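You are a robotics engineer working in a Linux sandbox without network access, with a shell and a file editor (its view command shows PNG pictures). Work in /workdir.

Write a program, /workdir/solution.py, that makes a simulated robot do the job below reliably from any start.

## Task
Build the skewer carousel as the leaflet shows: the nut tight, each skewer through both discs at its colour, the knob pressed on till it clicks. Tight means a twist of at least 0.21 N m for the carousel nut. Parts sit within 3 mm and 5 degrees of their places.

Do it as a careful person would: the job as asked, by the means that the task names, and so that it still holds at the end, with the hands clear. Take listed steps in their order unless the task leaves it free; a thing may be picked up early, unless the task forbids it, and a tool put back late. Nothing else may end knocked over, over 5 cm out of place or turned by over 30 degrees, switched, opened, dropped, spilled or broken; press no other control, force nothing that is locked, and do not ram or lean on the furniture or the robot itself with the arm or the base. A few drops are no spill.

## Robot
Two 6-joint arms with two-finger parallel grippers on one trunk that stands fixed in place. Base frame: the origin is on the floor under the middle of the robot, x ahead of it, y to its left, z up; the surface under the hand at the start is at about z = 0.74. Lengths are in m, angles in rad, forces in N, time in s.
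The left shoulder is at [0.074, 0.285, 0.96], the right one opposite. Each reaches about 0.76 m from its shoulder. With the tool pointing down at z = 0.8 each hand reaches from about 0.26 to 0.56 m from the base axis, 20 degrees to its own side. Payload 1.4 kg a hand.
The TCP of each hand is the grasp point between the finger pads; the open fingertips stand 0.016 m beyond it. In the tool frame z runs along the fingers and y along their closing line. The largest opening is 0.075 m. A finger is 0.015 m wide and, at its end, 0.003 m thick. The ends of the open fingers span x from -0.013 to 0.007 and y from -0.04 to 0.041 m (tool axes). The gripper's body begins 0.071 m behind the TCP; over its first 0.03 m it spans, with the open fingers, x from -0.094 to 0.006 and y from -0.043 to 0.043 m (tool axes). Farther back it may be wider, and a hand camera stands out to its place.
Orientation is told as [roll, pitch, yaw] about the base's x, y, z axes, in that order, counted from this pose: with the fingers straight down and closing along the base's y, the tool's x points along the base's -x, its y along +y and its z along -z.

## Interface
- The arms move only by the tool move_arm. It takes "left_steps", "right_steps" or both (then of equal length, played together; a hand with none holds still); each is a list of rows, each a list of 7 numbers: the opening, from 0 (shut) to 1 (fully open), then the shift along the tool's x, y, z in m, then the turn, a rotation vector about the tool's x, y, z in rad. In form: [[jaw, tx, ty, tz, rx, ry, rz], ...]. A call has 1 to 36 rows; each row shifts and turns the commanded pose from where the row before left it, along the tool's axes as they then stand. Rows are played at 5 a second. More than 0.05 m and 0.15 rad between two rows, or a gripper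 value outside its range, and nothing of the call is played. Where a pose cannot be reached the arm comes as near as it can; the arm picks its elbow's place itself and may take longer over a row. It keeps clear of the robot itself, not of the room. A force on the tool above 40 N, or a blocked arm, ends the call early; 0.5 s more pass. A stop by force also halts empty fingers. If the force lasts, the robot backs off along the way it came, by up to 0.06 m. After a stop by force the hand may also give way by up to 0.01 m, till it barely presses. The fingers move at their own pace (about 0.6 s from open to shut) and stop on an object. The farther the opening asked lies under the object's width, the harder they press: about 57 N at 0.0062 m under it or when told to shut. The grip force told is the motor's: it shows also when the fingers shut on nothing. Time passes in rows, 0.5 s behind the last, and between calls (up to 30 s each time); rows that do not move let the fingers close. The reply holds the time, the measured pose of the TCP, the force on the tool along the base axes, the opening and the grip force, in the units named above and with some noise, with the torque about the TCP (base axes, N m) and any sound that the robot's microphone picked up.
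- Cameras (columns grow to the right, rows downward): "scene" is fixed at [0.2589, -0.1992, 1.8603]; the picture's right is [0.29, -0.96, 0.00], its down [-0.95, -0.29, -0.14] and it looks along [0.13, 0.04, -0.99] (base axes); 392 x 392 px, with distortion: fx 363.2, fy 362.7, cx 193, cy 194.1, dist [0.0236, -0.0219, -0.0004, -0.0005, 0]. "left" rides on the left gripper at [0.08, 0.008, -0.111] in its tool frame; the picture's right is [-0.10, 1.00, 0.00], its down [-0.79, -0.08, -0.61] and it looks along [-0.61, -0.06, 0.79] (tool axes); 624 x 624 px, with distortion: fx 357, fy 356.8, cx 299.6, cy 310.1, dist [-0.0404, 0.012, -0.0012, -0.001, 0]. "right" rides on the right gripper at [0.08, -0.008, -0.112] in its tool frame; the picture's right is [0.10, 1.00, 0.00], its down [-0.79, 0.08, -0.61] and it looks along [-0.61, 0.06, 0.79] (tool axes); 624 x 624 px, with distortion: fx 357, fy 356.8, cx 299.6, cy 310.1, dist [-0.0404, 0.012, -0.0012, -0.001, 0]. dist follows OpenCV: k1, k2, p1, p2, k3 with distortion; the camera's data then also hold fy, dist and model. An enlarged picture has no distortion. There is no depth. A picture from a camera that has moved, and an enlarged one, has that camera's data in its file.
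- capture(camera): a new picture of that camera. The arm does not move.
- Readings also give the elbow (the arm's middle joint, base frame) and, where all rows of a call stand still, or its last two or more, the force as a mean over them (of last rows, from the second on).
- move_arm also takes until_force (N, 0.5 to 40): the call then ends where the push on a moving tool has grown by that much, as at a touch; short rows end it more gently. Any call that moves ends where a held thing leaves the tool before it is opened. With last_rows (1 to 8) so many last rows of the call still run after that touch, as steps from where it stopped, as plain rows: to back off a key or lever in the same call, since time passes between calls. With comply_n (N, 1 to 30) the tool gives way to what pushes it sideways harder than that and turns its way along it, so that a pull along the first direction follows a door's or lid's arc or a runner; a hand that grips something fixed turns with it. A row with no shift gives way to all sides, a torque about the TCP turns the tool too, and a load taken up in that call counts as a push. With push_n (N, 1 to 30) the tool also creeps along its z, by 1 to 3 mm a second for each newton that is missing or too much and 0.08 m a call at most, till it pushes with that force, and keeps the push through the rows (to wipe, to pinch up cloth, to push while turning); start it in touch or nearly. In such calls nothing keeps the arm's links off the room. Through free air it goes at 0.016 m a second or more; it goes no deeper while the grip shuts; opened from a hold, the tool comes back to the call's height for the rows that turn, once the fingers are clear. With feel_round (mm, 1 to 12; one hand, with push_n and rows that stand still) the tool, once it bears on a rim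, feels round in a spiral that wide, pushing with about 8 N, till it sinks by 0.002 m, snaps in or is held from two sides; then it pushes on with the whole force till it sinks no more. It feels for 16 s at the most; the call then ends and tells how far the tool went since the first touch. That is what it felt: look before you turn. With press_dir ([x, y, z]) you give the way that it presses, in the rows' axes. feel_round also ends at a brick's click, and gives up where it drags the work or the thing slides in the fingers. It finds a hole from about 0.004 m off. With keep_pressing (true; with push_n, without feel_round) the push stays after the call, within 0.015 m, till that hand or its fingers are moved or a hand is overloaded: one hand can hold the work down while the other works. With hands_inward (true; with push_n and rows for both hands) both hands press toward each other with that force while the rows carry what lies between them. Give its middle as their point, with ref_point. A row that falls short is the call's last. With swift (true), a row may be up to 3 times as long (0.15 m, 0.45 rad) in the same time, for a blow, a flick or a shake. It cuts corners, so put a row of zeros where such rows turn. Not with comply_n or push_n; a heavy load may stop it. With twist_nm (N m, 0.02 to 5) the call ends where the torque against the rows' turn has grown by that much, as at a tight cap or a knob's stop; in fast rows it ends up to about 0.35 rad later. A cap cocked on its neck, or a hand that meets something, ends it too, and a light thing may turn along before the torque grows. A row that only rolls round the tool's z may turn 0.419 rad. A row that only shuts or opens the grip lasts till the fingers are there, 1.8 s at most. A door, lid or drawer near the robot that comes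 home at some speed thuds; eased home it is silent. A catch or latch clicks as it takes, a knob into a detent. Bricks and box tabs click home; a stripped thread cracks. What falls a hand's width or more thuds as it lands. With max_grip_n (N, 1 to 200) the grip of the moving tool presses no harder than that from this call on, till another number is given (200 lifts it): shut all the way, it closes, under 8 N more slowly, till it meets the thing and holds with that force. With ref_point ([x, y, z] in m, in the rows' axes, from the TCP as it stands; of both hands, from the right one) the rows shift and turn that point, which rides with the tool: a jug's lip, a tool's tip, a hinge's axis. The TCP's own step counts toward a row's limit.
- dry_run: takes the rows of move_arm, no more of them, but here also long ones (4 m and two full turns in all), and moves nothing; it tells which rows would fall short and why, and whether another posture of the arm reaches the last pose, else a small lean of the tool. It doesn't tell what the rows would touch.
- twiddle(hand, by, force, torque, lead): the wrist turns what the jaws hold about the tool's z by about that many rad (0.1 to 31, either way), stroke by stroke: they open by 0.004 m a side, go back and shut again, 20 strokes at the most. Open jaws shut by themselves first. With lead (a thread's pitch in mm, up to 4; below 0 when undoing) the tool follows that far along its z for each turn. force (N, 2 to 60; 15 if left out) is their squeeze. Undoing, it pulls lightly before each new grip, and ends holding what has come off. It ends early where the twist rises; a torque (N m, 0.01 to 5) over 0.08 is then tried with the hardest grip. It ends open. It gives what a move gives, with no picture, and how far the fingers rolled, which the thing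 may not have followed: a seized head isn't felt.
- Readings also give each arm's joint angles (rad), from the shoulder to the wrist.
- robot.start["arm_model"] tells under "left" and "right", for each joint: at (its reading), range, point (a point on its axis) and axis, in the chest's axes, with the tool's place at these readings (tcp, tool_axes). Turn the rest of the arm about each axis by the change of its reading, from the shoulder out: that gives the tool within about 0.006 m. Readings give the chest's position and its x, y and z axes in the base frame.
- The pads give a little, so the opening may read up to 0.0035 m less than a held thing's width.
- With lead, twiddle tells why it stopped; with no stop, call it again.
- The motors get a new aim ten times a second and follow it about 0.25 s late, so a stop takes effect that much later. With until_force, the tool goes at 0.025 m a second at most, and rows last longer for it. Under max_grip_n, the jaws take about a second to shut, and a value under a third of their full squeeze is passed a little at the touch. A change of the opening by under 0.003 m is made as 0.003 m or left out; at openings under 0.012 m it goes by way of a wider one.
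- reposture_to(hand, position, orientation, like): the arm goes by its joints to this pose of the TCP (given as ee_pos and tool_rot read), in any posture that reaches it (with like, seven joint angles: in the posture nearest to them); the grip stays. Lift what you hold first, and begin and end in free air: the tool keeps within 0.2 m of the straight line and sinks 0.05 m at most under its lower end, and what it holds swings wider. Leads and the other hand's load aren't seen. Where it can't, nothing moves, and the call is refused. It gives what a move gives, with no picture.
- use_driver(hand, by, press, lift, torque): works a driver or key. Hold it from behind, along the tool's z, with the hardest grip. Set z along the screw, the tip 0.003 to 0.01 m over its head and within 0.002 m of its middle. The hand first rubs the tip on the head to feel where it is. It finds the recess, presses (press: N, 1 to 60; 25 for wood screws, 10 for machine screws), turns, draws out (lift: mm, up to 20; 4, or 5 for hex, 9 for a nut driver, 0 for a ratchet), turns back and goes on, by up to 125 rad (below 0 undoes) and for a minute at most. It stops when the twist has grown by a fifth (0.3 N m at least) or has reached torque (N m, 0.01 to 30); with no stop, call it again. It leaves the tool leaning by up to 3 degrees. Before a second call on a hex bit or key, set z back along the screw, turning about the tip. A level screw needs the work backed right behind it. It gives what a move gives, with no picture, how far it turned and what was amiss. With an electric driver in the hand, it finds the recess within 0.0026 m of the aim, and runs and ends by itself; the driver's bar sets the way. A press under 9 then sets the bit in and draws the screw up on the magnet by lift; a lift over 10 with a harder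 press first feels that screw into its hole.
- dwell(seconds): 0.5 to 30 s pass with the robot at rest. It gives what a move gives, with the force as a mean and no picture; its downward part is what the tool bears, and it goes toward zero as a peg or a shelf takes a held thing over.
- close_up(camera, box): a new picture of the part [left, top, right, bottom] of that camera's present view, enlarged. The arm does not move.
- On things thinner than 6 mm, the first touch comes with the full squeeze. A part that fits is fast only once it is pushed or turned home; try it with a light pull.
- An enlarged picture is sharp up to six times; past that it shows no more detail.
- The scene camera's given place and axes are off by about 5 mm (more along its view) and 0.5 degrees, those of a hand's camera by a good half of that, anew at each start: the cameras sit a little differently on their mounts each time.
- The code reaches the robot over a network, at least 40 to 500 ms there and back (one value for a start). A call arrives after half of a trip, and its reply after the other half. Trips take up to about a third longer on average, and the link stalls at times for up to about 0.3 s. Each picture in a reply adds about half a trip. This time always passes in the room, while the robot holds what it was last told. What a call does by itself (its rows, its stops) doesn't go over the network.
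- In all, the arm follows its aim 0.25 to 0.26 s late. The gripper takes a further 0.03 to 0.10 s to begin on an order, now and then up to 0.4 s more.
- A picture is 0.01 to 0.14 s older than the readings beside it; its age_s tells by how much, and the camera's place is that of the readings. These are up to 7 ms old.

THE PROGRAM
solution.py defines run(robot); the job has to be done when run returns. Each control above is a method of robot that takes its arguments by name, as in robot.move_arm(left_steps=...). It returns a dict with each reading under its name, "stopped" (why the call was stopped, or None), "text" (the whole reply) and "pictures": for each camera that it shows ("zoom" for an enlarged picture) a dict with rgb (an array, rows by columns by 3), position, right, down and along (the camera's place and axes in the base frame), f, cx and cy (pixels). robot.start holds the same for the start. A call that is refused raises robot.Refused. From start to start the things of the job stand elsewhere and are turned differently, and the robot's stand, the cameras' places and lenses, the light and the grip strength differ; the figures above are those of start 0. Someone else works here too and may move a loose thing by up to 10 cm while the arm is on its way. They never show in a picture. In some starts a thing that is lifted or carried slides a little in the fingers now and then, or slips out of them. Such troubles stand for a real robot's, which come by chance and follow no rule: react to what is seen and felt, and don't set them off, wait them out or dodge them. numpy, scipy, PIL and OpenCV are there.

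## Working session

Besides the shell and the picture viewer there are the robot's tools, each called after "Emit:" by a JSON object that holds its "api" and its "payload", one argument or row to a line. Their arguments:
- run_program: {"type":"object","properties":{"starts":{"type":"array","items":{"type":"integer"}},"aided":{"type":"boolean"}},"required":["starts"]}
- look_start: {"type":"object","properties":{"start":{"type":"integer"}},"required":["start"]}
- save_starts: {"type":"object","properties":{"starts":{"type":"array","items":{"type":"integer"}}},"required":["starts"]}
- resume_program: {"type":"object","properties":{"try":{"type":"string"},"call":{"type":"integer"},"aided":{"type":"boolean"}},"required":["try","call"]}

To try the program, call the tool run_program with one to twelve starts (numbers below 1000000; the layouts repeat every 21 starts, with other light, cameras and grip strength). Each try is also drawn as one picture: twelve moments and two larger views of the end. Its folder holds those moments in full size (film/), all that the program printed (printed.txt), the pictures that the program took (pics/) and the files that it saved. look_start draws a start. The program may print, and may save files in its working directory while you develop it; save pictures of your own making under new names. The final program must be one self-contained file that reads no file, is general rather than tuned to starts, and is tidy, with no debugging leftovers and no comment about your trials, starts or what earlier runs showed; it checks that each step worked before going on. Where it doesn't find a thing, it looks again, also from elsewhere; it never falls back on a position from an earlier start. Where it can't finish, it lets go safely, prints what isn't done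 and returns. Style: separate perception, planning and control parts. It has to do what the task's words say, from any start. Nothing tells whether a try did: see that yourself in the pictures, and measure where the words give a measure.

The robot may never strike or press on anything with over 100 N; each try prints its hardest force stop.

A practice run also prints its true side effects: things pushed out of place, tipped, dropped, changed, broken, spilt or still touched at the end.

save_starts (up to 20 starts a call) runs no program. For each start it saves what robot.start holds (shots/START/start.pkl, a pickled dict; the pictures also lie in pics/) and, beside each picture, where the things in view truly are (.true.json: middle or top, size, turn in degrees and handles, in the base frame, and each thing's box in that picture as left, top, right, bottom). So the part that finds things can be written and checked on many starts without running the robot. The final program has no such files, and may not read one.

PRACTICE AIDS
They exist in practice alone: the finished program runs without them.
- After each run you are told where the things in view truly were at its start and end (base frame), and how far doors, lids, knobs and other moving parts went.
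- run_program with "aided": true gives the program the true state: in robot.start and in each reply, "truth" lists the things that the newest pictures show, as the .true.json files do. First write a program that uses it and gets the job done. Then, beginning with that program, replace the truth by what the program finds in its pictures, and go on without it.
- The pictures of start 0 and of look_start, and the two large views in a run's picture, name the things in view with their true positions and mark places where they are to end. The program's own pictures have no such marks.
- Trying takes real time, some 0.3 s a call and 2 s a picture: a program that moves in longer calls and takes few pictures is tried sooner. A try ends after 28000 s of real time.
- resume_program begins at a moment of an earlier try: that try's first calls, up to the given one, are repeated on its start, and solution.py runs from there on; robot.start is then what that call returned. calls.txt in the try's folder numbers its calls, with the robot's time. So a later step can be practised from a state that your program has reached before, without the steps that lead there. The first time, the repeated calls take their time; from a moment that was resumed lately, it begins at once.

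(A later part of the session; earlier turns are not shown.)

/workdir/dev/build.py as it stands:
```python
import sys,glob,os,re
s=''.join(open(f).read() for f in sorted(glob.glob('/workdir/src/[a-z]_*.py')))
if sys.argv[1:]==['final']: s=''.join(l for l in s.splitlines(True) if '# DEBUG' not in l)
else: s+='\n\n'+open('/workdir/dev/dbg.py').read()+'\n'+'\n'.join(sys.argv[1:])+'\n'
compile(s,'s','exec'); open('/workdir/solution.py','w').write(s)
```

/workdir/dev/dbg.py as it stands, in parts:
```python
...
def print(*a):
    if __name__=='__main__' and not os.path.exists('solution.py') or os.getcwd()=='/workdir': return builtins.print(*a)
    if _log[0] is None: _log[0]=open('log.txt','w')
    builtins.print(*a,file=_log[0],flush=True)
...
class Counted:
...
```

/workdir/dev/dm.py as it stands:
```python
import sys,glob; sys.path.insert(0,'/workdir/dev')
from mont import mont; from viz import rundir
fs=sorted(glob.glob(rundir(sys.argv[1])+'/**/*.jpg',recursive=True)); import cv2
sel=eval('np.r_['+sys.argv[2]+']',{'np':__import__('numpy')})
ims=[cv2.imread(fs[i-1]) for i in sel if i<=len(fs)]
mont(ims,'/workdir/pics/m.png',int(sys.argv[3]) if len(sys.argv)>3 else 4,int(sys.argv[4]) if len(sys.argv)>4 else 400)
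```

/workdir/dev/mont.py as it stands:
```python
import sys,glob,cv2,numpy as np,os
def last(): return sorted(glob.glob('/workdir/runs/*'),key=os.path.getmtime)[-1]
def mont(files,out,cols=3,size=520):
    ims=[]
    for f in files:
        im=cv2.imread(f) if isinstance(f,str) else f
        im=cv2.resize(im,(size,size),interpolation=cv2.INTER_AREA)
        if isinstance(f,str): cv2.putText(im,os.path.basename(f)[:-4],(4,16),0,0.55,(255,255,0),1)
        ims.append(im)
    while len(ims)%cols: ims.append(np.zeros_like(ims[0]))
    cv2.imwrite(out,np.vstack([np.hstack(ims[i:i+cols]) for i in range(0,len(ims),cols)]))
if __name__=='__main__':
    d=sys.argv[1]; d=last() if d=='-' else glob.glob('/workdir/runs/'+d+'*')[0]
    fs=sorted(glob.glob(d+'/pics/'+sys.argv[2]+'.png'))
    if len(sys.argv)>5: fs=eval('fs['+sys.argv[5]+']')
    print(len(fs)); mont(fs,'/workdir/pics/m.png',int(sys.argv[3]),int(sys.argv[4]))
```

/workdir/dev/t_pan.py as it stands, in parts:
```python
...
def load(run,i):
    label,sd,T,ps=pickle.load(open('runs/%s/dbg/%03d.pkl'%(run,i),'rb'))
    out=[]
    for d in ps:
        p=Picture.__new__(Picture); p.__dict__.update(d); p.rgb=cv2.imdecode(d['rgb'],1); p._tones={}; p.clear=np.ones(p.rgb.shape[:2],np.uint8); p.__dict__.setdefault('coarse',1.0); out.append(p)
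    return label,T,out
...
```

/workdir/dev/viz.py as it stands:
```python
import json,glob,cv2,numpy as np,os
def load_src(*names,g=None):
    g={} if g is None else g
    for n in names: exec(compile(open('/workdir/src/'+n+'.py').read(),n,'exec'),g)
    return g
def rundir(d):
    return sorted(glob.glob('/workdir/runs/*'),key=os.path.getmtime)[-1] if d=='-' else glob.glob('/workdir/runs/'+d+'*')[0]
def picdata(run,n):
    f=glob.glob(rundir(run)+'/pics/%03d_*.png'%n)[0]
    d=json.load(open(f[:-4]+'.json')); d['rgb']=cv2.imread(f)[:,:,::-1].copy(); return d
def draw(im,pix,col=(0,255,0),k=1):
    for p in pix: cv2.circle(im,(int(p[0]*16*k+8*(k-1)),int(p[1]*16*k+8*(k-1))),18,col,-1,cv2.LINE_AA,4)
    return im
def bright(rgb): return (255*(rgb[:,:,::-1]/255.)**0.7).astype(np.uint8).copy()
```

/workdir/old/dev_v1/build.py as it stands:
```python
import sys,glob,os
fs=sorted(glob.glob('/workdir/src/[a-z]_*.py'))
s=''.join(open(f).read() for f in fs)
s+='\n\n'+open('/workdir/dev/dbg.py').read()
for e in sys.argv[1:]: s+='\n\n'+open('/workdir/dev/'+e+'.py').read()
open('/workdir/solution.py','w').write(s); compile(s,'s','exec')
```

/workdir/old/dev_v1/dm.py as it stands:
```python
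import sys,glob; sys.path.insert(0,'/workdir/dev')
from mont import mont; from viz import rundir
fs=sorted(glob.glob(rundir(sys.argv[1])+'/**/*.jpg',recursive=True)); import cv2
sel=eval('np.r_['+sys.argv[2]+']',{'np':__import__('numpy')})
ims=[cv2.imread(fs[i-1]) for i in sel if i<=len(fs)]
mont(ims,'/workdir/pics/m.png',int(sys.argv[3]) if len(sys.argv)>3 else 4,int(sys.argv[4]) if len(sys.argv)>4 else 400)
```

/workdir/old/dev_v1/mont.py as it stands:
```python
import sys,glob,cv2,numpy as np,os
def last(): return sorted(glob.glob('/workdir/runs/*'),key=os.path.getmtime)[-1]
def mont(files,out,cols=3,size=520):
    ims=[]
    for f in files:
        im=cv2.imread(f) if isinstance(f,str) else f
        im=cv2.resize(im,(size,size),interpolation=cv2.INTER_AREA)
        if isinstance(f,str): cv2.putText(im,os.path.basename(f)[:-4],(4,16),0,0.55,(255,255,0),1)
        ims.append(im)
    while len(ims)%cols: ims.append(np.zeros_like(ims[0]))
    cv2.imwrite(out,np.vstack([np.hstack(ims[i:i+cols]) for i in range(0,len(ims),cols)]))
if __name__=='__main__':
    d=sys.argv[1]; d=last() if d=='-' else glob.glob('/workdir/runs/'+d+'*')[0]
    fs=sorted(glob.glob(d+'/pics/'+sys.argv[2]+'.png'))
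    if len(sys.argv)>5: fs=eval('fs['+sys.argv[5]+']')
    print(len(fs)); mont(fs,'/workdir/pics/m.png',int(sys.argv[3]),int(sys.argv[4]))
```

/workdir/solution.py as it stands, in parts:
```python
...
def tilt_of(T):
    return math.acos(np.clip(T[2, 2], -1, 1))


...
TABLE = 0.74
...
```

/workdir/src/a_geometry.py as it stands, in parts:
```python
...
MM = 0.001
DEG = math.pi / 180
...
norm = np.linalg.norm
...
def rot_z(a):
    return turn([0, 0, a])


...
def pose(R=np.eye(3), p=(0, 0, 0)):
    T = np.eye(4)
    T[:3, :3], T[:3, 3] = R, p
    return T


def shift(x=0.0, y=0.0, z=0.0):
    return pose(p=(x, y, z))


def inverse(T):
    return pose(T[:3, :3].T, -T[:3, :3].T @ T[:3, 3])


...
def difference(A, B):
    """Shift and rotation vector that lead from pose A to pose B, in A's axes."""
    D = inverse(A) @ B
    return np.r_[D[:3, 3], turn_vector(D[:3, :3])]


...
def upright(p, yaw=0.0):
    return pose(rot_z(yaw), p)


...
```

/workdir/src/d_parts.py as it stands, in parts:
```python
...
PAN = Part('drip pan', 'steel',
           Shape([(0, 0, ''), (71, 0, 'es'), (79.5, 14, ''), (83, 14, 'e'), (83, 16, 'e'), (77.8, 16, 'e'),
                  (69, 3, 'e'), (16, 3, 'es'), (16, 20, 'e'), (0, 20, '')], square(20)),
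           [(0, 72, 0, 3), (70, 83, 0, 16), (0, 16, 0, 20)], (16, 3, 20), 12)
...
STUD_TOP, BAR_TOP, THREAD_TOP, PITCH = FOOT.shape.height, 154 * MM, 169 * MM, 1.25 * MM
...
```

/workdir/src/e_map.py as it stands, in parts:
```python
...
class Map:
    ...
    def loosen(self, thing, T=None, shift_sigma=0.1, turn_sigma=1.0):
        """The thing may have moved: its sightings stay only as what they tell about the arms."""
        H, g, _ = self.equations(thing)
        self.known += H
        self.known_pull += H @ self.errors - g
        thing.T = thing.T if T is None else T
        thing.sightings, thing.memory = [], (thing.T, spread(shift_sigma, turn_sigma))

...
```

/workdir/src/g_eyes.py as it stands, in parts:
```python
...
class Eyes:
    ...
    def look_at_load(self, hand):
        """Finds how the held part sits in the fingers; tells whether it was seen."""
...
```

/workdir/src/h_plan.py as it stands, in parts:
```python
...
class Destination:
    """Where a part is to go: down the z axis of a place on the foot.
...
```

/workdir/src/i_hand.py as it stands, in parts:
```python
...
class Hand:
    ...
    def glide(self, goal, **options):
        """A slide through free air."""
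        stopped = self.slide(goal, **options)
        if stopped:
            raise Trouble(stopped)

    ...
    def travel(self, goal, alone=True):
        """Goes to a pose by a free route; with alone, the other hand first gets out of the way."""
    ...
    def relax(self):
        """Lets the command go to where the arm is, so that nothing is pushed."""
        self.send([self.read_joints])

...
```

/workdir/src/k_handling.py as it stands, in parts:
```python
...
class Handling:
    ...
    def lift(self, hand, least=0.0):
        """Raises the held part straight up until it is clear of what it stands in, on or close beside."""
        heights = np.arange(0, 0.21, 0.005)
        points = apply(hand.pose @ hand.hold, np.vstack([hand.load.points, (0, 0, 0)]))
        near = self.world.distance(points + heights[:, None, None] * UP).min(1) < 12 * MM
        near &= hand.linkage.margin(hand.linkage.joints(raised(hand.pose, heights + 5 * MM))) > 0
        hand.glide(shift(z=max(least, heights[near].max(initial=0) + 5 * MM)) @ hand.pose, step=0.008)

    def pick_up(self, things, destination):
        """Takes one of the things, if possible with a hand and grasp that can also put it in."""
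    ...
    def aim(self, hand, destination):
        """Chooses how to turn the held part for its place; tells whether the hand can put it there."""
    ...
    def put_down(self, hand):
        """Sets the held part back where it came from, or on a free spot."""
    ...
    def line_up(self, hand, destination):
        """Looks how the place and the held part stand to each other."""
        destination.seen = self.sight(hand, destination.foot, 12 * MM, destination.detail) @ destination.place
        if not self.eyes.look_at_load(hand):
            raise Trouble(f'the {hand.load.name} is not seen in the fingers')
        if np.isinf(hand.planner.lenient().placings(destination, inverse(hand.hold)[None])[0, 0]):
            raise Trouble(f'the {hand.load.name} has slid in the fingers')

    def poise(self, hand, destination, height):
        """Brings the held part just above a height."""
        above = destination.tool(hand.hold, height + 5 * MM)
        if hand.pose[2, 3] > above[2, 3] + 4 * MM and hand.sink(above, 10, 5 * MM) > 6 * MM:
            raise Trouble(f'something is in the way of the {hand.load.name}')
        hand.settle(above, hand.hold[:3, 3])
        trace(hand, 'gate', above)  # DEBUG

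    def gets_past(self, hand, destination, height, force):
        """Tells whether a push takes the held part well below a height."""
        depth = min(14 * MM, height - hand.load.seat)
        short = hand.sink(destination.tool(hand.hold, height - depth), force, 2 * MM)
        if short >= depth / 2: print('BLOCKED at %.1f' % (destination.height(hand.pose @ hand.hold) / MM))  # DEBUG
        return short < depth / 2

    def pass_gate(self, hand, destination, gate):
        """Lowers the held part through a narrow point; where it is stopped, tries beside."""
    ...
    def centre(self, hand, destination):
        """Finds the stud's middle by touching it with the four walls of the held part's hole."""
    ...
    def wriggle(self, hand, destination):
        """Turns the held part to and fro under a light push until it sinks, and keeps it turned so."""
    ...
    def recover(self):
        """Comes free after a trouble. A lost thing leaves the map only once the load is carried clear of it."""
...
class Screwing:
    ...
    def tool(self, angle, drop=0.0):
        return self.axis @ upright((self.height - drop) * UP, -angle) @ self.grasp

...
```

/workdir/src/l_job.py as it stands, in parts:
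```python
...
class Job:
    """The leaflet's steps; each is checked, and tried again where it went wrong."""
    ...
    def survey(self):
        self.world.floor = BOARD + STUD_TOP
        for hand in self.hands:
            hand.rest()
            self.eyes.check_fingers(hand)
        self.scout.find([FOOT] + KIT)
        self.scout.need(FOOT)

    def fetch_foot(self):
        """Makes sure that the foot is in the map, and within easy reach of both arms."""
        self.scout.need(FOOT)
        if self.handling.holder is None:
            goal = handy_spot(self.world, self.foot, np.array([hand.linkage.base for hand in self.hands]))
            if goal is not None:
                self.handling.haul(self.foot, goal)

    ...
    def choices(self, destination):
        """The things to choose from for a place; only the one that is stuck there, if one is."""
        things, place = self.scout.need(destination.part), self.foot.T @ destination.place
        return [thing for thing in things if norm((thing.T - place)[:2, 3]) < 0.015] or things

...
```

```bash
cd /workdir; cat > dev/exp_bar.py <<'E'
def adopt(hand,d):
    d.seen = d.seen @ shift(*difference(d.seen, hand.pose @ hand.hold)[:2])
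def s0(self,hand,d):
    for k, turn_by in enumerate(np.array([0, 0, 9, -18]) * DEG):
        d.seen = d.seen @ pose(rot_z(turn_by))
        if k in (1, 2): self.centre(hand, d)
        seen = d.seen
        self.poise(hand, d, BAR_TOP)
        if self.gets_past(hand, d, BAR_TOP, 8): return '%dp'%k
        if k:
            self.wriggle(hand, d)
            if self.gets_past(hand, d, BAR_TOP, 8): return '%dw'%k
        self.eyes.look_at_load(hand)
        hand.glide(d.tool(hand.hold, BAR_TOP + 8 * MM))
        d.seen = seen
    return 'FAIL'
def s1(self,hand,d):
    for k, turn_by in enumerate(np.array([0, 0, 9, -18]) * DEG):
        d.seen = d.seen @ pose(rot_z(turn_by))
        self.poise(hand, d, BAR_TOP)
        if self.gets_past(hand, d, BAR_TOP, 8): return '%dp'%k
        hand.relax(); adopt(hand,d); seen = d.seen
        self.wriggle(hand, d)
        if self.gets_past(hand, d, BAR_TOP, 8): return '%dw'%k
        self.eyes.look_at_load(hand)
        hand.glide(d.tool(hand.hold, BAR_TOP + 8 * MM))
        d.seen = seen
    return 'FAIL'
def s2(self,hand,d):
    for k, turn_by in enumerate(np.array([0, 3.5, -7, 10.5, -14, 7]) * DEG):
        d.seen = d.seen @ pose(rot_z(turn_by))
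        self.poise(hand, d, BAR_TOP)
        if self.gets_past(hand, d, BAR_TOP, 7): return '%dp'%k
        hand.relax(); adopt(hand,d)
        self.eyes.look_at_load(hand)
        hand.glide(d.tool(hand.hold, BAR_TOP + 6 * MM))
    return 'FAIL'
def experiment(job):
    h=job.handling; job.survey(); job.fetch_foot(); hand=None; rng=np.random.default_rng(int(job.foot.T[0,3]*1e6))
    for trial in range(TRIALS):
        a=rng.uniform(0,6.28); e=(2.5*MM*math.cos(a),2.5*MM*math.sin(a),0); y=rng.choice([-1,1])*rng.uniform(3,5)*DEG
        for S in rng.permutation(STRATS):
            d=Destination(PAN,job.foot); r='?'; n=job.robot.n; h1=None
            try:
                if hand is None: hand=h.pick_up(job.choices(d),d); h.aim(hand,d); h0=hand.hold
                hand.travel(d.foot.T @ shift(z=d.hover) @ inverse(hand.hold)); h.line_up(hand,d)
                h.pass_gate(hand,d,d.gates[0]); d.seen=d.seen@upright(e,y); h1=hand.hold; n=job.robot.n
                r=S(h,hand,d)
            except Trouble as t: r='T:'+str(t)[:30]
            n=job.robot.n-n; job.world.loosen(job.foot,None,2*MM,1.5*DEG)
            try:
                h.eyes.look_at_load(hand); hand.relax(); h.lift(hand); h.eyes.look_at_load(hand)
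                print('RESULT',trial,S.__name__,r,'calls',n,'swing %.1f'%(norm(difference(h1 if h1 is not None else hand.hold,hand.hold)[3:])/DEG),'e',np.array(e)*1000,'%.1f'%(y/DEG))
                if norm(difference(h0,hand.hold)[3:])>5*DEG: h.put_down(hand); hand=None
            except Trouble as t:
                print('RESULT',trial,S.__name__,r,'after:',t); h.recover()
                if h.holder is None: return
def run(robot):
    job=Job(Counted(robot))
    try: experiment(job)
    except Exception: print(traceback.format_exc())
E
python3 dev/build.py "$(cat dev/exp_bar.py)" TRIALS=6 "STRATS=[s0,s1,s2]"
```

```text
(no output)
```

Emit:
{"api": "run_program", "payload": {
  "starts": [2107,1034,23],
  "aided": true
}}

```text
start 2107: the program ran to its end; ended at 1076 s after 604 calls; force stops 0; side effects: carousel pan is still touched; picture: runs/064_start2107/film.png
truly, at the start (base frame, m): carousel foot middle [0.529, 0.033, 0.835], turned 177.0 degrees; drip pan middle [0.379, -0.23, 0.758], turned 176.0 degrees; short spacer middle [0.387, 0.381, 0.756], turned 154.0 degrees; silver skewer disc middle [0.538, 0.248, 0.758], turned -90.0 degrees; long spacer middle [0.608, 0.383, 0.778], turned -157.0 degrees; black skewer disc middle [0.372, 0.248, 0.758], turned -90.0 degrees; brass collar middle [0.346, 0.447, 0.751], turned -115.0 degrees; red skewer middle [0.348, -0.343, 0.809], turned -95.0 degrees; green skewer middle [0.419, -0.35, 0.809], turned -95.0 degrees; red skewer middle [0.384, -0.347, 0.809], turned -95.0 degrees; green skewer middle [0.527, -0.36, 0.809], turned -95.0 degrees; red skewer middle [0.455, -0.353, 0.809], turned -95.0 degrees; green skewer middle [0.563, -0.364, 0.809], turned -95.0 degrees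; red skewer middle [0.491, -0.357, 0.809], turned -95.0 degrees; green skewer middle [0.599, -0.367, 0.809], turned -95.0 degrees; carousel nut middle [0.555, -0.151, 0.755], turned -13.0 degrees
truly, at the end (base frame, m): carousel foot middle [0.395, -0.152, 0.835], turned 171.0 degrees; drip pan middle [0.394, 0.019, 0.955], turned 177.0 degrees; short spacer middle [0.387, 0.381, 0.756], turned 154.0 degrees; silver skewer disc middle [0.538, 0.248, 0.758], turned -90.0 degrees; long spacer middle [0.608, 0.383, 0.778], turned -157.0 degrees; black skewer disc middle [0.372, 0.248, 0.758], turned -90.0 degrees; brass collar middle [0.346, 0.447, 0.751], turned -115.0 degrees; red skewer middle [0.381, -0.503, 0.809], turned -95.0 degrees; green skewer middle [0.452, -0.509, 0.809], turned -95.0 degrees; red skewer middle [0.416, -0.506, 0.809], turned -95.0 degrees; green skewer middle [0.56, -0.518, 0.809], turned -95.0 degrees; red skewer middle [0.487, -0.512, 0.809], turned -95.0 degrees; green skewer middle [0.594, -0.52, 0.809], turned -95.0 degrees; red skewer middle [0.524, -0.515, 0.809], turned -95.0 degrees; green skewer middle [0.632, -0.523, 0.809], turned -95.0 degrees; carousel nut middle [0.585, -0.308, 0.755], turned -12.0 degrees

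start 1034: the program ran to its end; ended at 394 s after 141 calls; force stops 0; side effects: none; picture: runs/064_start1034/film.png
truly, at the start (base frame, m): carousel foot middle [0.472, 0.022, 0.835], turned -89.0 degrees; drip pan middle [0.384, -0.214, 0.758], turned -6.0 degrees; short spacer middle [0.305, 0.438, 0.748], turned 68.0 degrees; silver skewer disc middle [0.544, 0.242, 0.758], turned -99.0 degrees; long spacer middle [0.602, 0.36, 0.778], turned 53.0 degrees; black skewer disc middle [0.38, 0.267, 0.758], turned -99.0 degrees; brass collar middle [0.407, 0.379, 0.755], turned 97.0 degrees; red skewer middle [0.345, -0.354, 0.809], turned -89.0 degrees; green skewer middle [0.417, -0.352, 0.809], turned -89.0 degrees; red skewer middle [0.381, -0.353, 0.809], turned -89.0 degrees; green skewer middle [0.524, -0.35, 0.809], turned -89.0 degrees; red skewer middle [0.452, -0.351, 0.809], turned -89.0 degrees; green skewer middle [0.56, -0.349, 0.809], turned -89.0 degrees; red skewer middle [0.488, -0.351, 0.809], turned -89.0 degrees; green skewer middle [0.596, -0.348, 0.809], turned -89.0 degrees; carousel nut middle [0.614, -0.137, 0.755], turned 27.0 degrees
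truly, at the end (base frame, m): carousel foot middle [0.553, 0.01, 0.835], turned -87.0 degrees; drip pan middle [0.384, -0.214, 0.758], turned -6.0 degrees; short spacer middle [0.305, 0.438, 0.748], turned 68.0 degrees; silver skewer disc middle [0.544, 0.242, 0.758], turned -99.0 degrees; long spacer middle [0.602, 0.36, 0.778], turned 53.0 degrees; black skewer disc middle [0.38, 0.267, 0.758], turned -99.0 degrees; brass collar middle [0.407, 0.379, 0.755], turned 97.0 degrees; red skewer middle [0.345, -0.354, 0.809], turned -89.0 degrees; green skewer middle [0.417, -0.352, 0.809], turned -89.0 degrees; red skewer middle [0.381, -0.353, 0.809], turned -89.0 degrees; green skewer middle [0.524, -0.35, 0.809], turned -89.0 degrees; red skewer middle [0.452, -0.351, 0.809], turned -89.0 degrees; green skewer middle [0.56, -0.349, 0.809], turned -89.0 degrees; red skewer middle [0.488, -0.351, 0.809], turned -89.0 degrees; green skewer middle [0.596, -0.348, 0.809], turned -89.0 degrees; carousel nut middle [0.614, -0.137, 0.755], turned 27.0 degrees

start 23: the program ran to its end; ended at 915 s after 489 calls; force stops 0; side effects: carousel pan is still touched; picture: runs/064_start23/film.png
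truly, at the start (base frame, m): carousel foot middle [0.505, 0.136, 0.835], turned 6.0 degrees; drip pan middle [0.399, -0.089, 0.758], turned -90.0 degrees; short spacer middle [0.379, 0.47, 0.756], turned 173.0 degrees; silver skewer disc middle [0.525, 0.34, 0.758], turned -91.0 degrees; long spacer middle [0.6, 0.441, 0.778], turned -131.0 degrees; black skewer disc middle [0.359, 0.342, 0.758], turned -91.0 degrees; brass collar middle [0.348, 0.536, 0.752], turned 47.0 degrees; red skewer middle [0.337, -0.237, 0.809], turned -90.0 degrees; green skewer middle [0.409, -0.236, 0.809], turned -90.0 degrees; red skewer middle [0.373, -0.236, 0.809], turned -90.0 degrees; green skewer middle [0.517, -0.236, 0.809], turned -90.0 degrees; red skewer middle [0.445, -0.236, 0.809], turned -90.0 degrees; green skewer middle [0.553, -0.236, 0.809], turned -90.0 degrees; red skewer middle [0.481, -0.236, 0.809], turned -90.0 degrees; green skewer middle [0.589, -0.235, 0.809], turned -90.0 degrees; carousel nut middle [0.591, -0.054, 0.755], turned 143.0 degrees
truly, at the end (base frame, m): carousel foot middle [0.321, 0.14, 0.835], turned -4.0 degrees; drip pan middle [0.359, 0.118, 0.954], turned -3.0 degrees; short spacer middle [0.379, 0.47, 0.756], turned 173.0 degrees; silver skewer disc middle [0.525, 0.34, 0.758], turned -91.0 degrees; long spacer middle [0.6, 0.441, 0.778], turned -131.0 degrees; black skewer disc middle [0.359, 0.342, 0.758], turned -91.0 degrees; brass collar middle [0.348, 0.536, 0.752], turned 47.0 degrees; red skewer middle [0.337, -0.237, 0.809], turned -90.0 degrees; green skewer middle [0.409, -0.236, 0.809], turned -90.0 degrees; red skewer middle [0.373, -0.236, 0.809], turned -90.0 degrees; green skewer middle [0.517, -0.236, 0.809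], turned -90.0 degrees; red skewer middle [0.445, -0.236, 0.809], turned -90.0 degrees; green skewer middle [0.553, -0.236, 0.809], turned -90.0 degrees; red skewer middle [0.481, -0.236, 0.809], turned -90.0 degrees; green skewer middle [0.589, -0.235, 0.809], turned -90.0 degrees; carousel nut middle [0.534, -0.084, 0.755], turned 142.0 degrees
```

```bash
cd /workdir; for f in runs/064_*/log.txt; do echo $f; grep -A8 "^Traceback" $f; grep -h "^RESULT" $f | sort -k3,3 -s | cut -c8-; done
```

```text
runs/064_start1034/log.txt
Traceback (most recent call last):
  File "solution.py", line 2800, in run
    try: experiment(job)
         ~~~~~~~~~~^^^^^
  File "solution.py", line 2779, in experiment
    h=job.handling; job.survey(); job.fetch_foot(); hand=None; rng=np.random.default_rng(int(job.foot.T[0,3]*1e6))
                                  ~~~~~~~~~~~~~~^^
  File "solution.py", line 2509, in fetch_foot
    self.handling.haul(self.foot, goal)
runs/064_start2107/log.txt
0 s0 1w calls 49 swing 1.5 e [-2.5 -0.2  0. ] -4.8
1 s0 1w calls 46 swing 0.0 e [-2.4 -0.8  0. ] -3.4
2 s0 1w calls 38 swing 7.2 e [ 2.2 -1.2  0. ] -4.1
2 s0 1w after: the arm fell short
3 s0 T:the foot is not where it was calls 3 swing 0.0 e [2.3 1.1 0. ] 4.2
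4 s0 T:the foot is not where it was calls 3 swing 0.0 e [2.5 0.2 0. ] -4.9
5 s0 T:the foot is not where it was calls 3 swing 0.0 e [1.5 2.  0. ] 3.4
0 s1 0w calls 17 swing 0.2 e [-2.5 -0.2  0. ] -4.8
1 s1 0w calls 11 swing 0.0 e [-2.4 -0.8  0. ] -3.4
2 s1 T:the foot is not where it was calls 4 swing 0.0 e [ 2.2 -1.2  0. ] -4.1
3 s1 T:the foot is not where it was calls 3 swing 0.0 e [2.3 1.1 0. ] 4.2
4 s1 T:the foot is not where it was calls 3 swing 0.0 e [2.5 0.2 0. ] -4.9
5 s1 T:the foot is not where it was calls 3 swing 0.0 e [1.5 2.  0. ] 3.4
0 s2 FAIL calls 55 swing 0.4 e [-2.5 -0.2  0. ] -4.8
1 s2 1p calls 16 swing 0.0 e [-2.4 -0.8  0. ] -3.4
2 s2 T:the foot is not where it was calls 15 swing 0.0 e [ 2.2 -1.2  0. ] -4.1
3 s2 T:the foot is not where it was calls 3 swing 0.0 e [2.3 1.1 0. ] 4.2
4 s2 T:the foot is not where it was calls 3 swing 0.0 e [2.5 0.2 0. ] -4.9
5 s2 T:the foot is not where it was calls 3 swing 0.0 e [1.5 2.  0. ] 3.4
runs/064_start23/log.txt
0 s0 1w calls 43 swing 3.8 e [2.3 1.1 0. ] -3.1
1 s0 T:the foot is not where it was calls 4 swing 0.0 e [ 2.3 -1.   0. ] -3.1
2 s0 T:the foot is not where it was calls 3 swing 0.0 e [-2.4 -0.5  0. ] -3.2
3 s0 T:the foot is not where it was calls 3 swing 0.0 e [ 2.4 -0.6  0. ] 4.1
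4 s0 T:the foot is not where it was calls 3 swing 0.0 e [-0.6 -2.4  0. ] 4.0
5 s0 T:the foot is not where it was calls 3 swing 0.0 e [-2.2  1.2  0. ] 4.5
0 s1 0w calls 9 swing 1.7 e [2.3 1.1 0. ] -3.1
1 s1 T:the foot is not where it was calls 14 swing 0.0 e [ 2.3 -1.   0. ] -3.1
2 s1 T:the foot is not where it was calls 3 swing 0.0 e [-2.4 -0.5  0. ] -3.2
3 s1 T:the foot is not where it was calls 3 swing 0.0 e [ 2.4 -0.6  0. ] 4.1
4 s1 T:the foot is not where it was calls 3 swing 0.0 e [-0.6 -2.4  0. ] 4.0
5 s1 T:the foot is not where it was calls 3 swing 0.0 e [-2.2  1.2  0. ] 4.5
0 s2 FAIL calls 55 swing 4.6 e [2.3 1.1 0. ] -3.1
1 s2 T:the foot is not where it was calls 3 swing 0.0 e [ 2.3 -1.   0. ] -3.1
2 s2 T:the foot is not where it was calls 3 swing 0.0 e [-2.4 -0.5  0. ] -3.2
3 s2 T:the foot is not where it was calls 3 swing 0.0 e [ 2.4 -0.6  0. ] 4.1
4 s2 T:the foot is not where it was calls 3 swing 0.0 e [-0.6 -2.4  0. ] 4.0
5 s2 T:the foot is not where it was calls 3 swing 0.0 e [-2.2  1.2  0. ] 4.5
```

```bash
cd /workdir; echo == 1034; sed -n '/^haul/,$p' runs/064_start1034/log.txt | cut -c1-170 | tail -32; echo == 2107; grep -n "RESULT 2 s0" runs/064_start2107/log.txt; grep -B12 -A14 "RESULT 2 s0 1w calls" runs/064_start2107/log.txt | cut -c1-190
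```

```text
== 1034
haul left [489.   28.1] [389.    8.1]
    c138 r travel off [-0.  -1.  -0.8] rot 0.6 F [ 0.6 -2.9  1.9] Mz -0.04 gap 74.9
    c140 l travel off [0.7 0.7 0.7] rot 0.3 F [-1.2  0.9  1.1] Mz 0.05 gap 39.9
  [65 c141 l] look foot 0.40 tilt 11.6 err [-104.8    8.9   12.3] yaw -6.2 true tilt 0 change [-22.   -9.   14.2] [  0.2 -11.8  -4.1]
Traceback (most recent call last):
  File "solution.py", line 2800, in run
    try: experiment(job)
         ~~~~~~~~~~^^^^^
  File "solution.py", line 2779, in experiment
    h=job.handling; job.survey(); job.fetch_foot(); hand=None; rng=np.random.default_rng(int(job.foot.T[0,3]*1e6))
                                  ~~~~~~~~~~~~~~^^
  File "solution.py", line 2509, in fetch_foot
    self.handling.haul(self.foot, goal)
    ~~~~~~~~~~~~~~~~~~^^^^^^^^^^^^^^^^^
  File "solution.py", line 2343, in haul
    seen = self.sight(hand, foot, 12 * MM)
  File "solution.py", line 2063, in sight
    raise Trouble(f'the {thing.part.name} is not where it was')
<run_path>.Trouble: the foot is not where it was

== 2107
408:RESULT 2 s0 1w calls 38 swing 7.2 e [ 2.2 -1.2  0. ] -4.1
411:RESULT 2 s0 1w after: the arm fell short
    c478 l sink off [-1.1  2.4 -2.6] rot 1.1 F [-2.4  2.5 -2.5] Mz -0.03 gap 31.3
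centre -1.7 width 6.5
    c483 l gate off [-1.2  0.5 -1.6] rot 0.4 F [-2.3  0.8 -1. ] Mz 0.04 gap 31.3
    c484 l sink off [-3.5  0.2 15.2] rot 1.1 F [-1.  -0.4 -0.4] Mz -0.04 gap 31.3 STOP
    c485 l sink off [-3.5  0.  14.3] rot 1.0 F [0.2 0.3 5.2] Mz 0.06 gap 31.3 STOP
BLOCKED at 154.3
    c486 l wriggle 5 off [-2.3  0.4  2.2] rot 1.3 F [-5.6  6.9 11.5] Mz 0.00 gap 31.3
    c487 l wriggle 6 off [-2.2  0.5 -1.6] rot 2.8 F [ 0.3 -0.1  1.2] Mz 0.01 gap 31.3
    c488 l sink off [-1.8  1.   5.6] rot 0.6 F [-0.6 -0.6  0.6] Mz 0.05 gap 31.3 STOP
    c489 l sink off [-2.7  0.4  5. ] rot 0.5 F [ 1.1 -1.1  2.1] Mz 0.08 gap 31.3 STOP
  [102 c490 l] load drip pan 0.65 tilt 2.8 err [-9.2  2.4 -0.5] yaw -2.4 true tilt 3 change [-0.7  0.6  0.1] [ 1.9  1.9 -0. ]
  [103 c493 l] slid drip pan 0.57 tilt 7.3 err [-6.   1.7  5.6] yaw -2.2 true tilt 8 change [ 1.4 -1.4 -0.2] [-6.9 -6.3  2.7]
RESULT 2 s0 1w calls 38 swing 7.2 e [ 2.2 -1.2  0. ] -4.1
  [104 c494 l] load drip pan 0.57 tilt 7.2 err [-5.9  1.6  5.8] yaw -2.2 true tilt 8 change [-0.1 -0.1  0. ] [-0. -0. -0.]
    c496 l travel off [ 44.9 -22.9  61.3] rot 15.3 F [ 0.1 14.7 23.1] Mz 0.04 gap 31.1
RESULT 2 s0 1w after: the arm fell short
    c501 l travel off [-2.3  3.  -6.3] rot 1.6 F [ 2.6 -2.5 -1.9] Mz 0.07 gap 31.1
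  [105 c503 l] look foot 0.10 tilt 7.3 err [ -6.2 162.5 -11.2] yaw -7.5 true tilt 0 change [ 12.5   2.  -10.3] [ 7.3 -1.4 -1.5]
  [106 c504 l] load drip pan 0.65 tilt 1.5 err [-9.   4.5 -0.9] yaw -3.4 true tilt 1 change [-0.2 -0.2  0.1] [-2.  -0.6  0. ]
  [107 c507 l] load drip pan 0.66 tilt 1.8 err [-9.   3.6  0.6] yaw -3.1 true tilt 2 change [ 0. -0.  0.] [-0. -0.  0.]
RESULT 2 s1 T:the foot is not where it was calls 4 swing 0.0 e [ 2.2 -1.2  0. ] -4.1
  [108 c508 l] load drip pan 0.65 tilt 1.8 err [-8.9  3.6  0.7] yaw -3.1 true tilt 2 change [-0.  0.  0.] [-0.  0.  0.]
    c509 l travel off [-6.4 -0.1  0.7] rot 1.7 F [-2.7  4.3  0.3] Mz 0.01 gap 30.8
    c514 l sink off [ 3.  -4.4 50.6] rot 1.7 F [ 0.7 -0.8  0.5] Mz 0.00 gap 30.6 STOP
    c515 l sink off [  6.4 -12.9  42.4] rot 4.5 F [ 2.3 -4.3 -0.7] Mz 0.01 gap 30.8 STOP
    c516 l sink off [ 10.5 -20.7  30.4] rot 6.7 F [ 0.4 -2.5  0.7] Mz 0.03 gap 30.8 STOP
    c517 l sink off [  9.9 -20.7  23.1] rot 6.4 F [-0.9 -0.2  5.9] Mz -0.02 gap 30.8
```

```bash
cd /workdir; echo == 23; awk '/RESULT 0 s/{n++} n>=3{print; if(++k>34) exit}' runs/064_start23/log.txt | cut -c1-190
```

```text
== 23
RESULT 0 s0 1w calls 43 swing 3.8 e [2.3 1.1 0. ] -3.1
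    c366 l travel off [-5.7  3.5 -5.7] rot 2.0 F [ 0.9 -0.7 -0.8] Mz -0.01 gap 30.8
  [94 c368 l] look foot 0.22 tilt 5.6 err [ 97.5 -31.3 -28.3] yaw -2.4 true tilt 0 change [ 45.5  -5.5 -27.8] [ 1.7  5.2 -7.6]
  [95 c369 l] slid drip pan 0.35 tilt 10.8 err [-11.1   6.   -1. ] yaw 5.5 true tilt 10 change [-4.1  0.7 -1.8] [ -4.4 -12.   -0.6]
  [96 c372 l] slid drip pan 0.61 tilt 8.4 err [-4.2  3.8  0.9] yaw 6.9 true tilt 9 change [ 5.9 -1.5 -0. ] [0.2 1.  1.5]
RESULT 1 s0 T:the foot is not where it was calls 4 swing 0.0 e [ 2.3 -1.   0. ] -3.1
  [97 c373 l] load drip pan 0.62 tilt 8.4 err [-4.6  3.8  1. ] yaw 6.8 true tilt 9 change [-0. -0. -0.] [-0.  0. -0.]
    c374 l travel off [-3.8  5.4 -3.2] rot 1.8 F [ 0.2  1.1 -0.6] Mz 0.00 gap 30.8
    c376 l sink off [ 1.2 -1.7  1.7] rot 0.1 F [-1.9  1.7  2.3] Mz 0.01 gap 30.8
    c377 l sink off [ 1.  -1.4  1. ] rot 0.2 F [-1.3  2.9  3.1] Mz 0.01 gap 30.8
pick drip pan left direct  cost 0.4 lean 50 at [394.1 -92.  749.4] tilt 1
    c381 l travel off [-0.2  0.5 -2.5] rot 0.5 F [ 0.6 -1.6 -0.7] Mz 0.06 gap 46.0
  [98 c382 l] look drip pan 0.70 tilt 0.7 err [-6.3  1.1  1.6] yaw 4.7 true tilt 0 change [-0.9  0.6  0.2] [ 0.   0.3 -2.3]
  [99 c384 l] look drip pan 0.62 tilt 0.7 err [-6.6  1.1  1. ] yaw 3.9 true tilt 0 change [-0.2 -0.2 -0.6] [-0.   0.  -0.8]
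    c387 l sink off [ 0.2 -0.4  0.9] rot 0.3 F [-1.3  2.6  2.7] Mz 0.00 gap 46.0
    c389 l shut off [ 0.7 -1.4 -0.2] rot 0.4 F [-0.6  0.7  2.6] Mz -0.01 gap 31.0
  [100 c391 l] load drip pan 0.70 tilt 1.5 err [-6.5 -0.8  2.9] yaw 4.4 true tilt 2 change [ 1.8 -1.3  0.8] [0.1 0.  0. ]
    c392 l travel off [-4.9  1.9 -6.3] rot 2.3 F [ 1.6 -2.4  0. ] Mz -0.08 gap 31.0
  [101 c394 l] look foot 0.23 tilt 2.6 err [ 36.5 -18.3  12.4] yaw 6.2 true tilt 0 change [-3.3  2.7 12.4] [-1.7 -2.1  1. ]
  [102 c395 l] load drip pan 0.66 tilt 2.4 err [-3.5  3.6 -0.4] yaw 4.0 true tilt 2 change [ 0.4 -0.2 -0.2] [ 0.1  0.1 -0. ]
  [103 c398 l] load drip pan 0.66 tilt 3.6 err [-3.9  3.3  0.9] yaw 3.9 true tilt 3 change [-0.1  0.   0. ] [-0. -0. -0.]
RESULT 1 s1 T:the foot is not where it was calls 14 swing 0.0 e [ 2.3 -1.   0. ] -3.1
    c399 l travel off [-5.5  2.8 -6.2] rot 2.3 F [-0.2  0.  -1.5] Mz -0.06 gap 31.0
  [104 c401 l] look foot 0.22 tilt 2.3 err [ 37.  -19.6  11.5] yaw 5.5 true tilt 0 change [-3.3  1.7 11.6] [-1.5 -1.9  0.3]
  [105 c402 l] load drip pan 0.65 tilt 2.4 err [-4.5  3.3 -0.7] yaw 4.2 true tilt 2 change [ 0.2 -0.  -0.1] [0. 0. 0.]
  [106 c405 l] load drip pan 0.64 tilt 3.7 err [-3.5  3.2  1.2] yaw 4.2 true tilt 4 change [-0.2 -0.   0.1] [-0. -0. -0.]
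RESULT 1 s2 T:the foot is not where it was calls 3 swing 0.0 e [ 2.3 -1.   0. ] -3.1
    c406 l travel off [-5.1  2.5 -5.6] rot 2.1 F [ 0.1 -0.6 -1.4] Mz -0.02 gap 31.0
  [107 c408 l] look foot 0.24 tilt 3.1 err [ 36.9 -18.8  12.2] yaw 6.3 true tilt 0 change [-2.3  1.7 12.3] [-1.9 -2.5  1. ]
  [108 c409 l] load drip pan 0.65 tilt 2.1 err [-3.1  3.6 -0.4] yaw 4.2 true tilt 2 change [ 0.3  0.  -0.1] [0. 0. 0.]
  [109 c412 l] load drip pan 0.65 tilt 3.5 err [-3.6  3.3  1. ] yaw 4.1 true tilt 3 change [-0.2  0.   0.1] [-0. -0. -0.]
RESULT 2 s2 T:the foot is not where it was calls 3 swing 0.0 e [-2.4 -0.5  0. ] -3.2
    c413 l travel off [-3.7  1.8 -4.1] rot 1.9 F [-0.3 -0.4 -0.7] Mz -0.01 gap 31.0
  [110 c415 l] look foot 0.20 tilt 0.5 err [ 27.6 -21.8  20.5] yaw -1.6 true tilt 0 change [-16.    1.5  20.4] [-0.4  0.1 -6.8]
  [111 c416 l] load drip pan 0.66 tilt 2.0 err [-2.8  3.4  0.3] yaw 4.1 true tilt 2 change [ 0.2 -0.1 -0.1] [ 0. -0. -0.]
```

```bash
cd /workdir; python3 - <<'E'
import pickle,sys; sys.path.insert(0,'/workdir')
from solution import *
for run,ids in (('064_start2107',(96,97,102,103,104)),('064_start23',(90,91,92,93,95))):
    for i in ids:
        label,sd,T,ps=pickle.load(open('runs/%s/dbg/%03d.pkl'%(run,i),'rb')); W=ps[0]['guess']@T
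        print(run,i,label,(W[:3,3]-[0,0,TABLE])*1000,'tilt %.1f'%(tilt_of(W)/DEG),'q',ps[0]['q'].round(2).tolist())
E
grep -B7 "RESULT 0 s0" runs/064_start23/log.txt | cut -c1-170; python3 dev/dm.py 064_start2107 102:106 4 390
```

```text
064_start2107 96 load drip pan [388.   18.5 204.6] tilt 1.7 q [-0.63, 0.03, 2.06, 0.13, -0.28, -0.17]
064_start2107 97 load drip pan [392.7  11.9 139.8] tilt 0.3 q [-0.63, 0.16, 2.22, -0.19, -0.29, -0.19]
064_start2107 102 load drip pan [392.5  12.7 144.5] tilt 2.8 q [-0.61, 0.16, 2.2, -0.15, -0.33, -0.2]
064_start2107 103 slid drip pan [360.1  47.5 156.7] tilt 7.3 q [-0.62, 0.09, 2.08, 0.28, -0.27, -0.22]
064_start2107 104 load drip pan [360.1  47.4 156.9] tilt 7.2 q [-0.62, 0.08, 2.08, 0.28, -0.27, -0.22]
064_start23 90 load drip pan [358.3 119.4 203.5] tilt 2.4 q [-0.61, -0.27, 2.3, 0.26, 0.15, 0.23]
064_start23 91 load drip pan [367.6 115.5 153.7] tilt 0.8 q [-0.58, -0.19, 2.5, -0.07, 0.09, 0.18]
064_start23 92 load drip pan [366.3 114.  142.9] tilt 2.7 q [-0.63, -0.14, 2.51, -0.11, 0.22, 0.29]
064_start23 93 slid drip pan [317.9 140.1 162.8] tilt 3.5 q [-0.63, -0.25, 2.36, 0.37, 0.17, 0.29]
064_start23 95 slid drip pan [353.7 121.5 204.2] tilt 10.8 q [-0.62, -0.32, 2.38, 0.17, 0.18, 0.23]
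    c356 l wriggle 6 off [0.8 0.7 2.3] rot 2.9 F [-12.7   5.   14.8] Mz 0.14 gap 31.0
    c357 l wriggle 7 off [1.3 0.8 3. ] rot 4.4 F [-9.3  5.1  9.8] Mz 0.08 gap 31.0
    c358 l wriggle 8 off [ 1.2  0.2 -0. ] rot 5.7 F [ 0.1  0.2 -0.3] Mz -0.02 gap 31.0
    c359 l sink off [-0.1 -1.   3.4] rot 0.3 F [-0.8  2.  -1.6] Mz 0.00 gap 31.0 STOP
    c360 l sink off [ 0.1 -0.7  2.7] rot 0.4 F [-5.6  2.8  2.3] Mz 0.07 gap 31.0 STOP
  [92 c361 l] load drip pan 0.70 tilt 2.7 err [-4.2  2.8 -1.1] yaw 2.1 true tilt 2 change [-0.7  0.4 -0. ] [0.9 2.3 0. ]
  [93 c364 l] slid drip pan 0.32 tilt 3.5 err [-7.8  3.6  2.8] yaw 5.6 true tilt 5 change [-3.1  0.6 -1.8] [ -4.7 -12.3  -0.6]
RESULT 0 s0 1w calls 43 swing 3.8 e [2.3 1.1 0. ] -3.1
```

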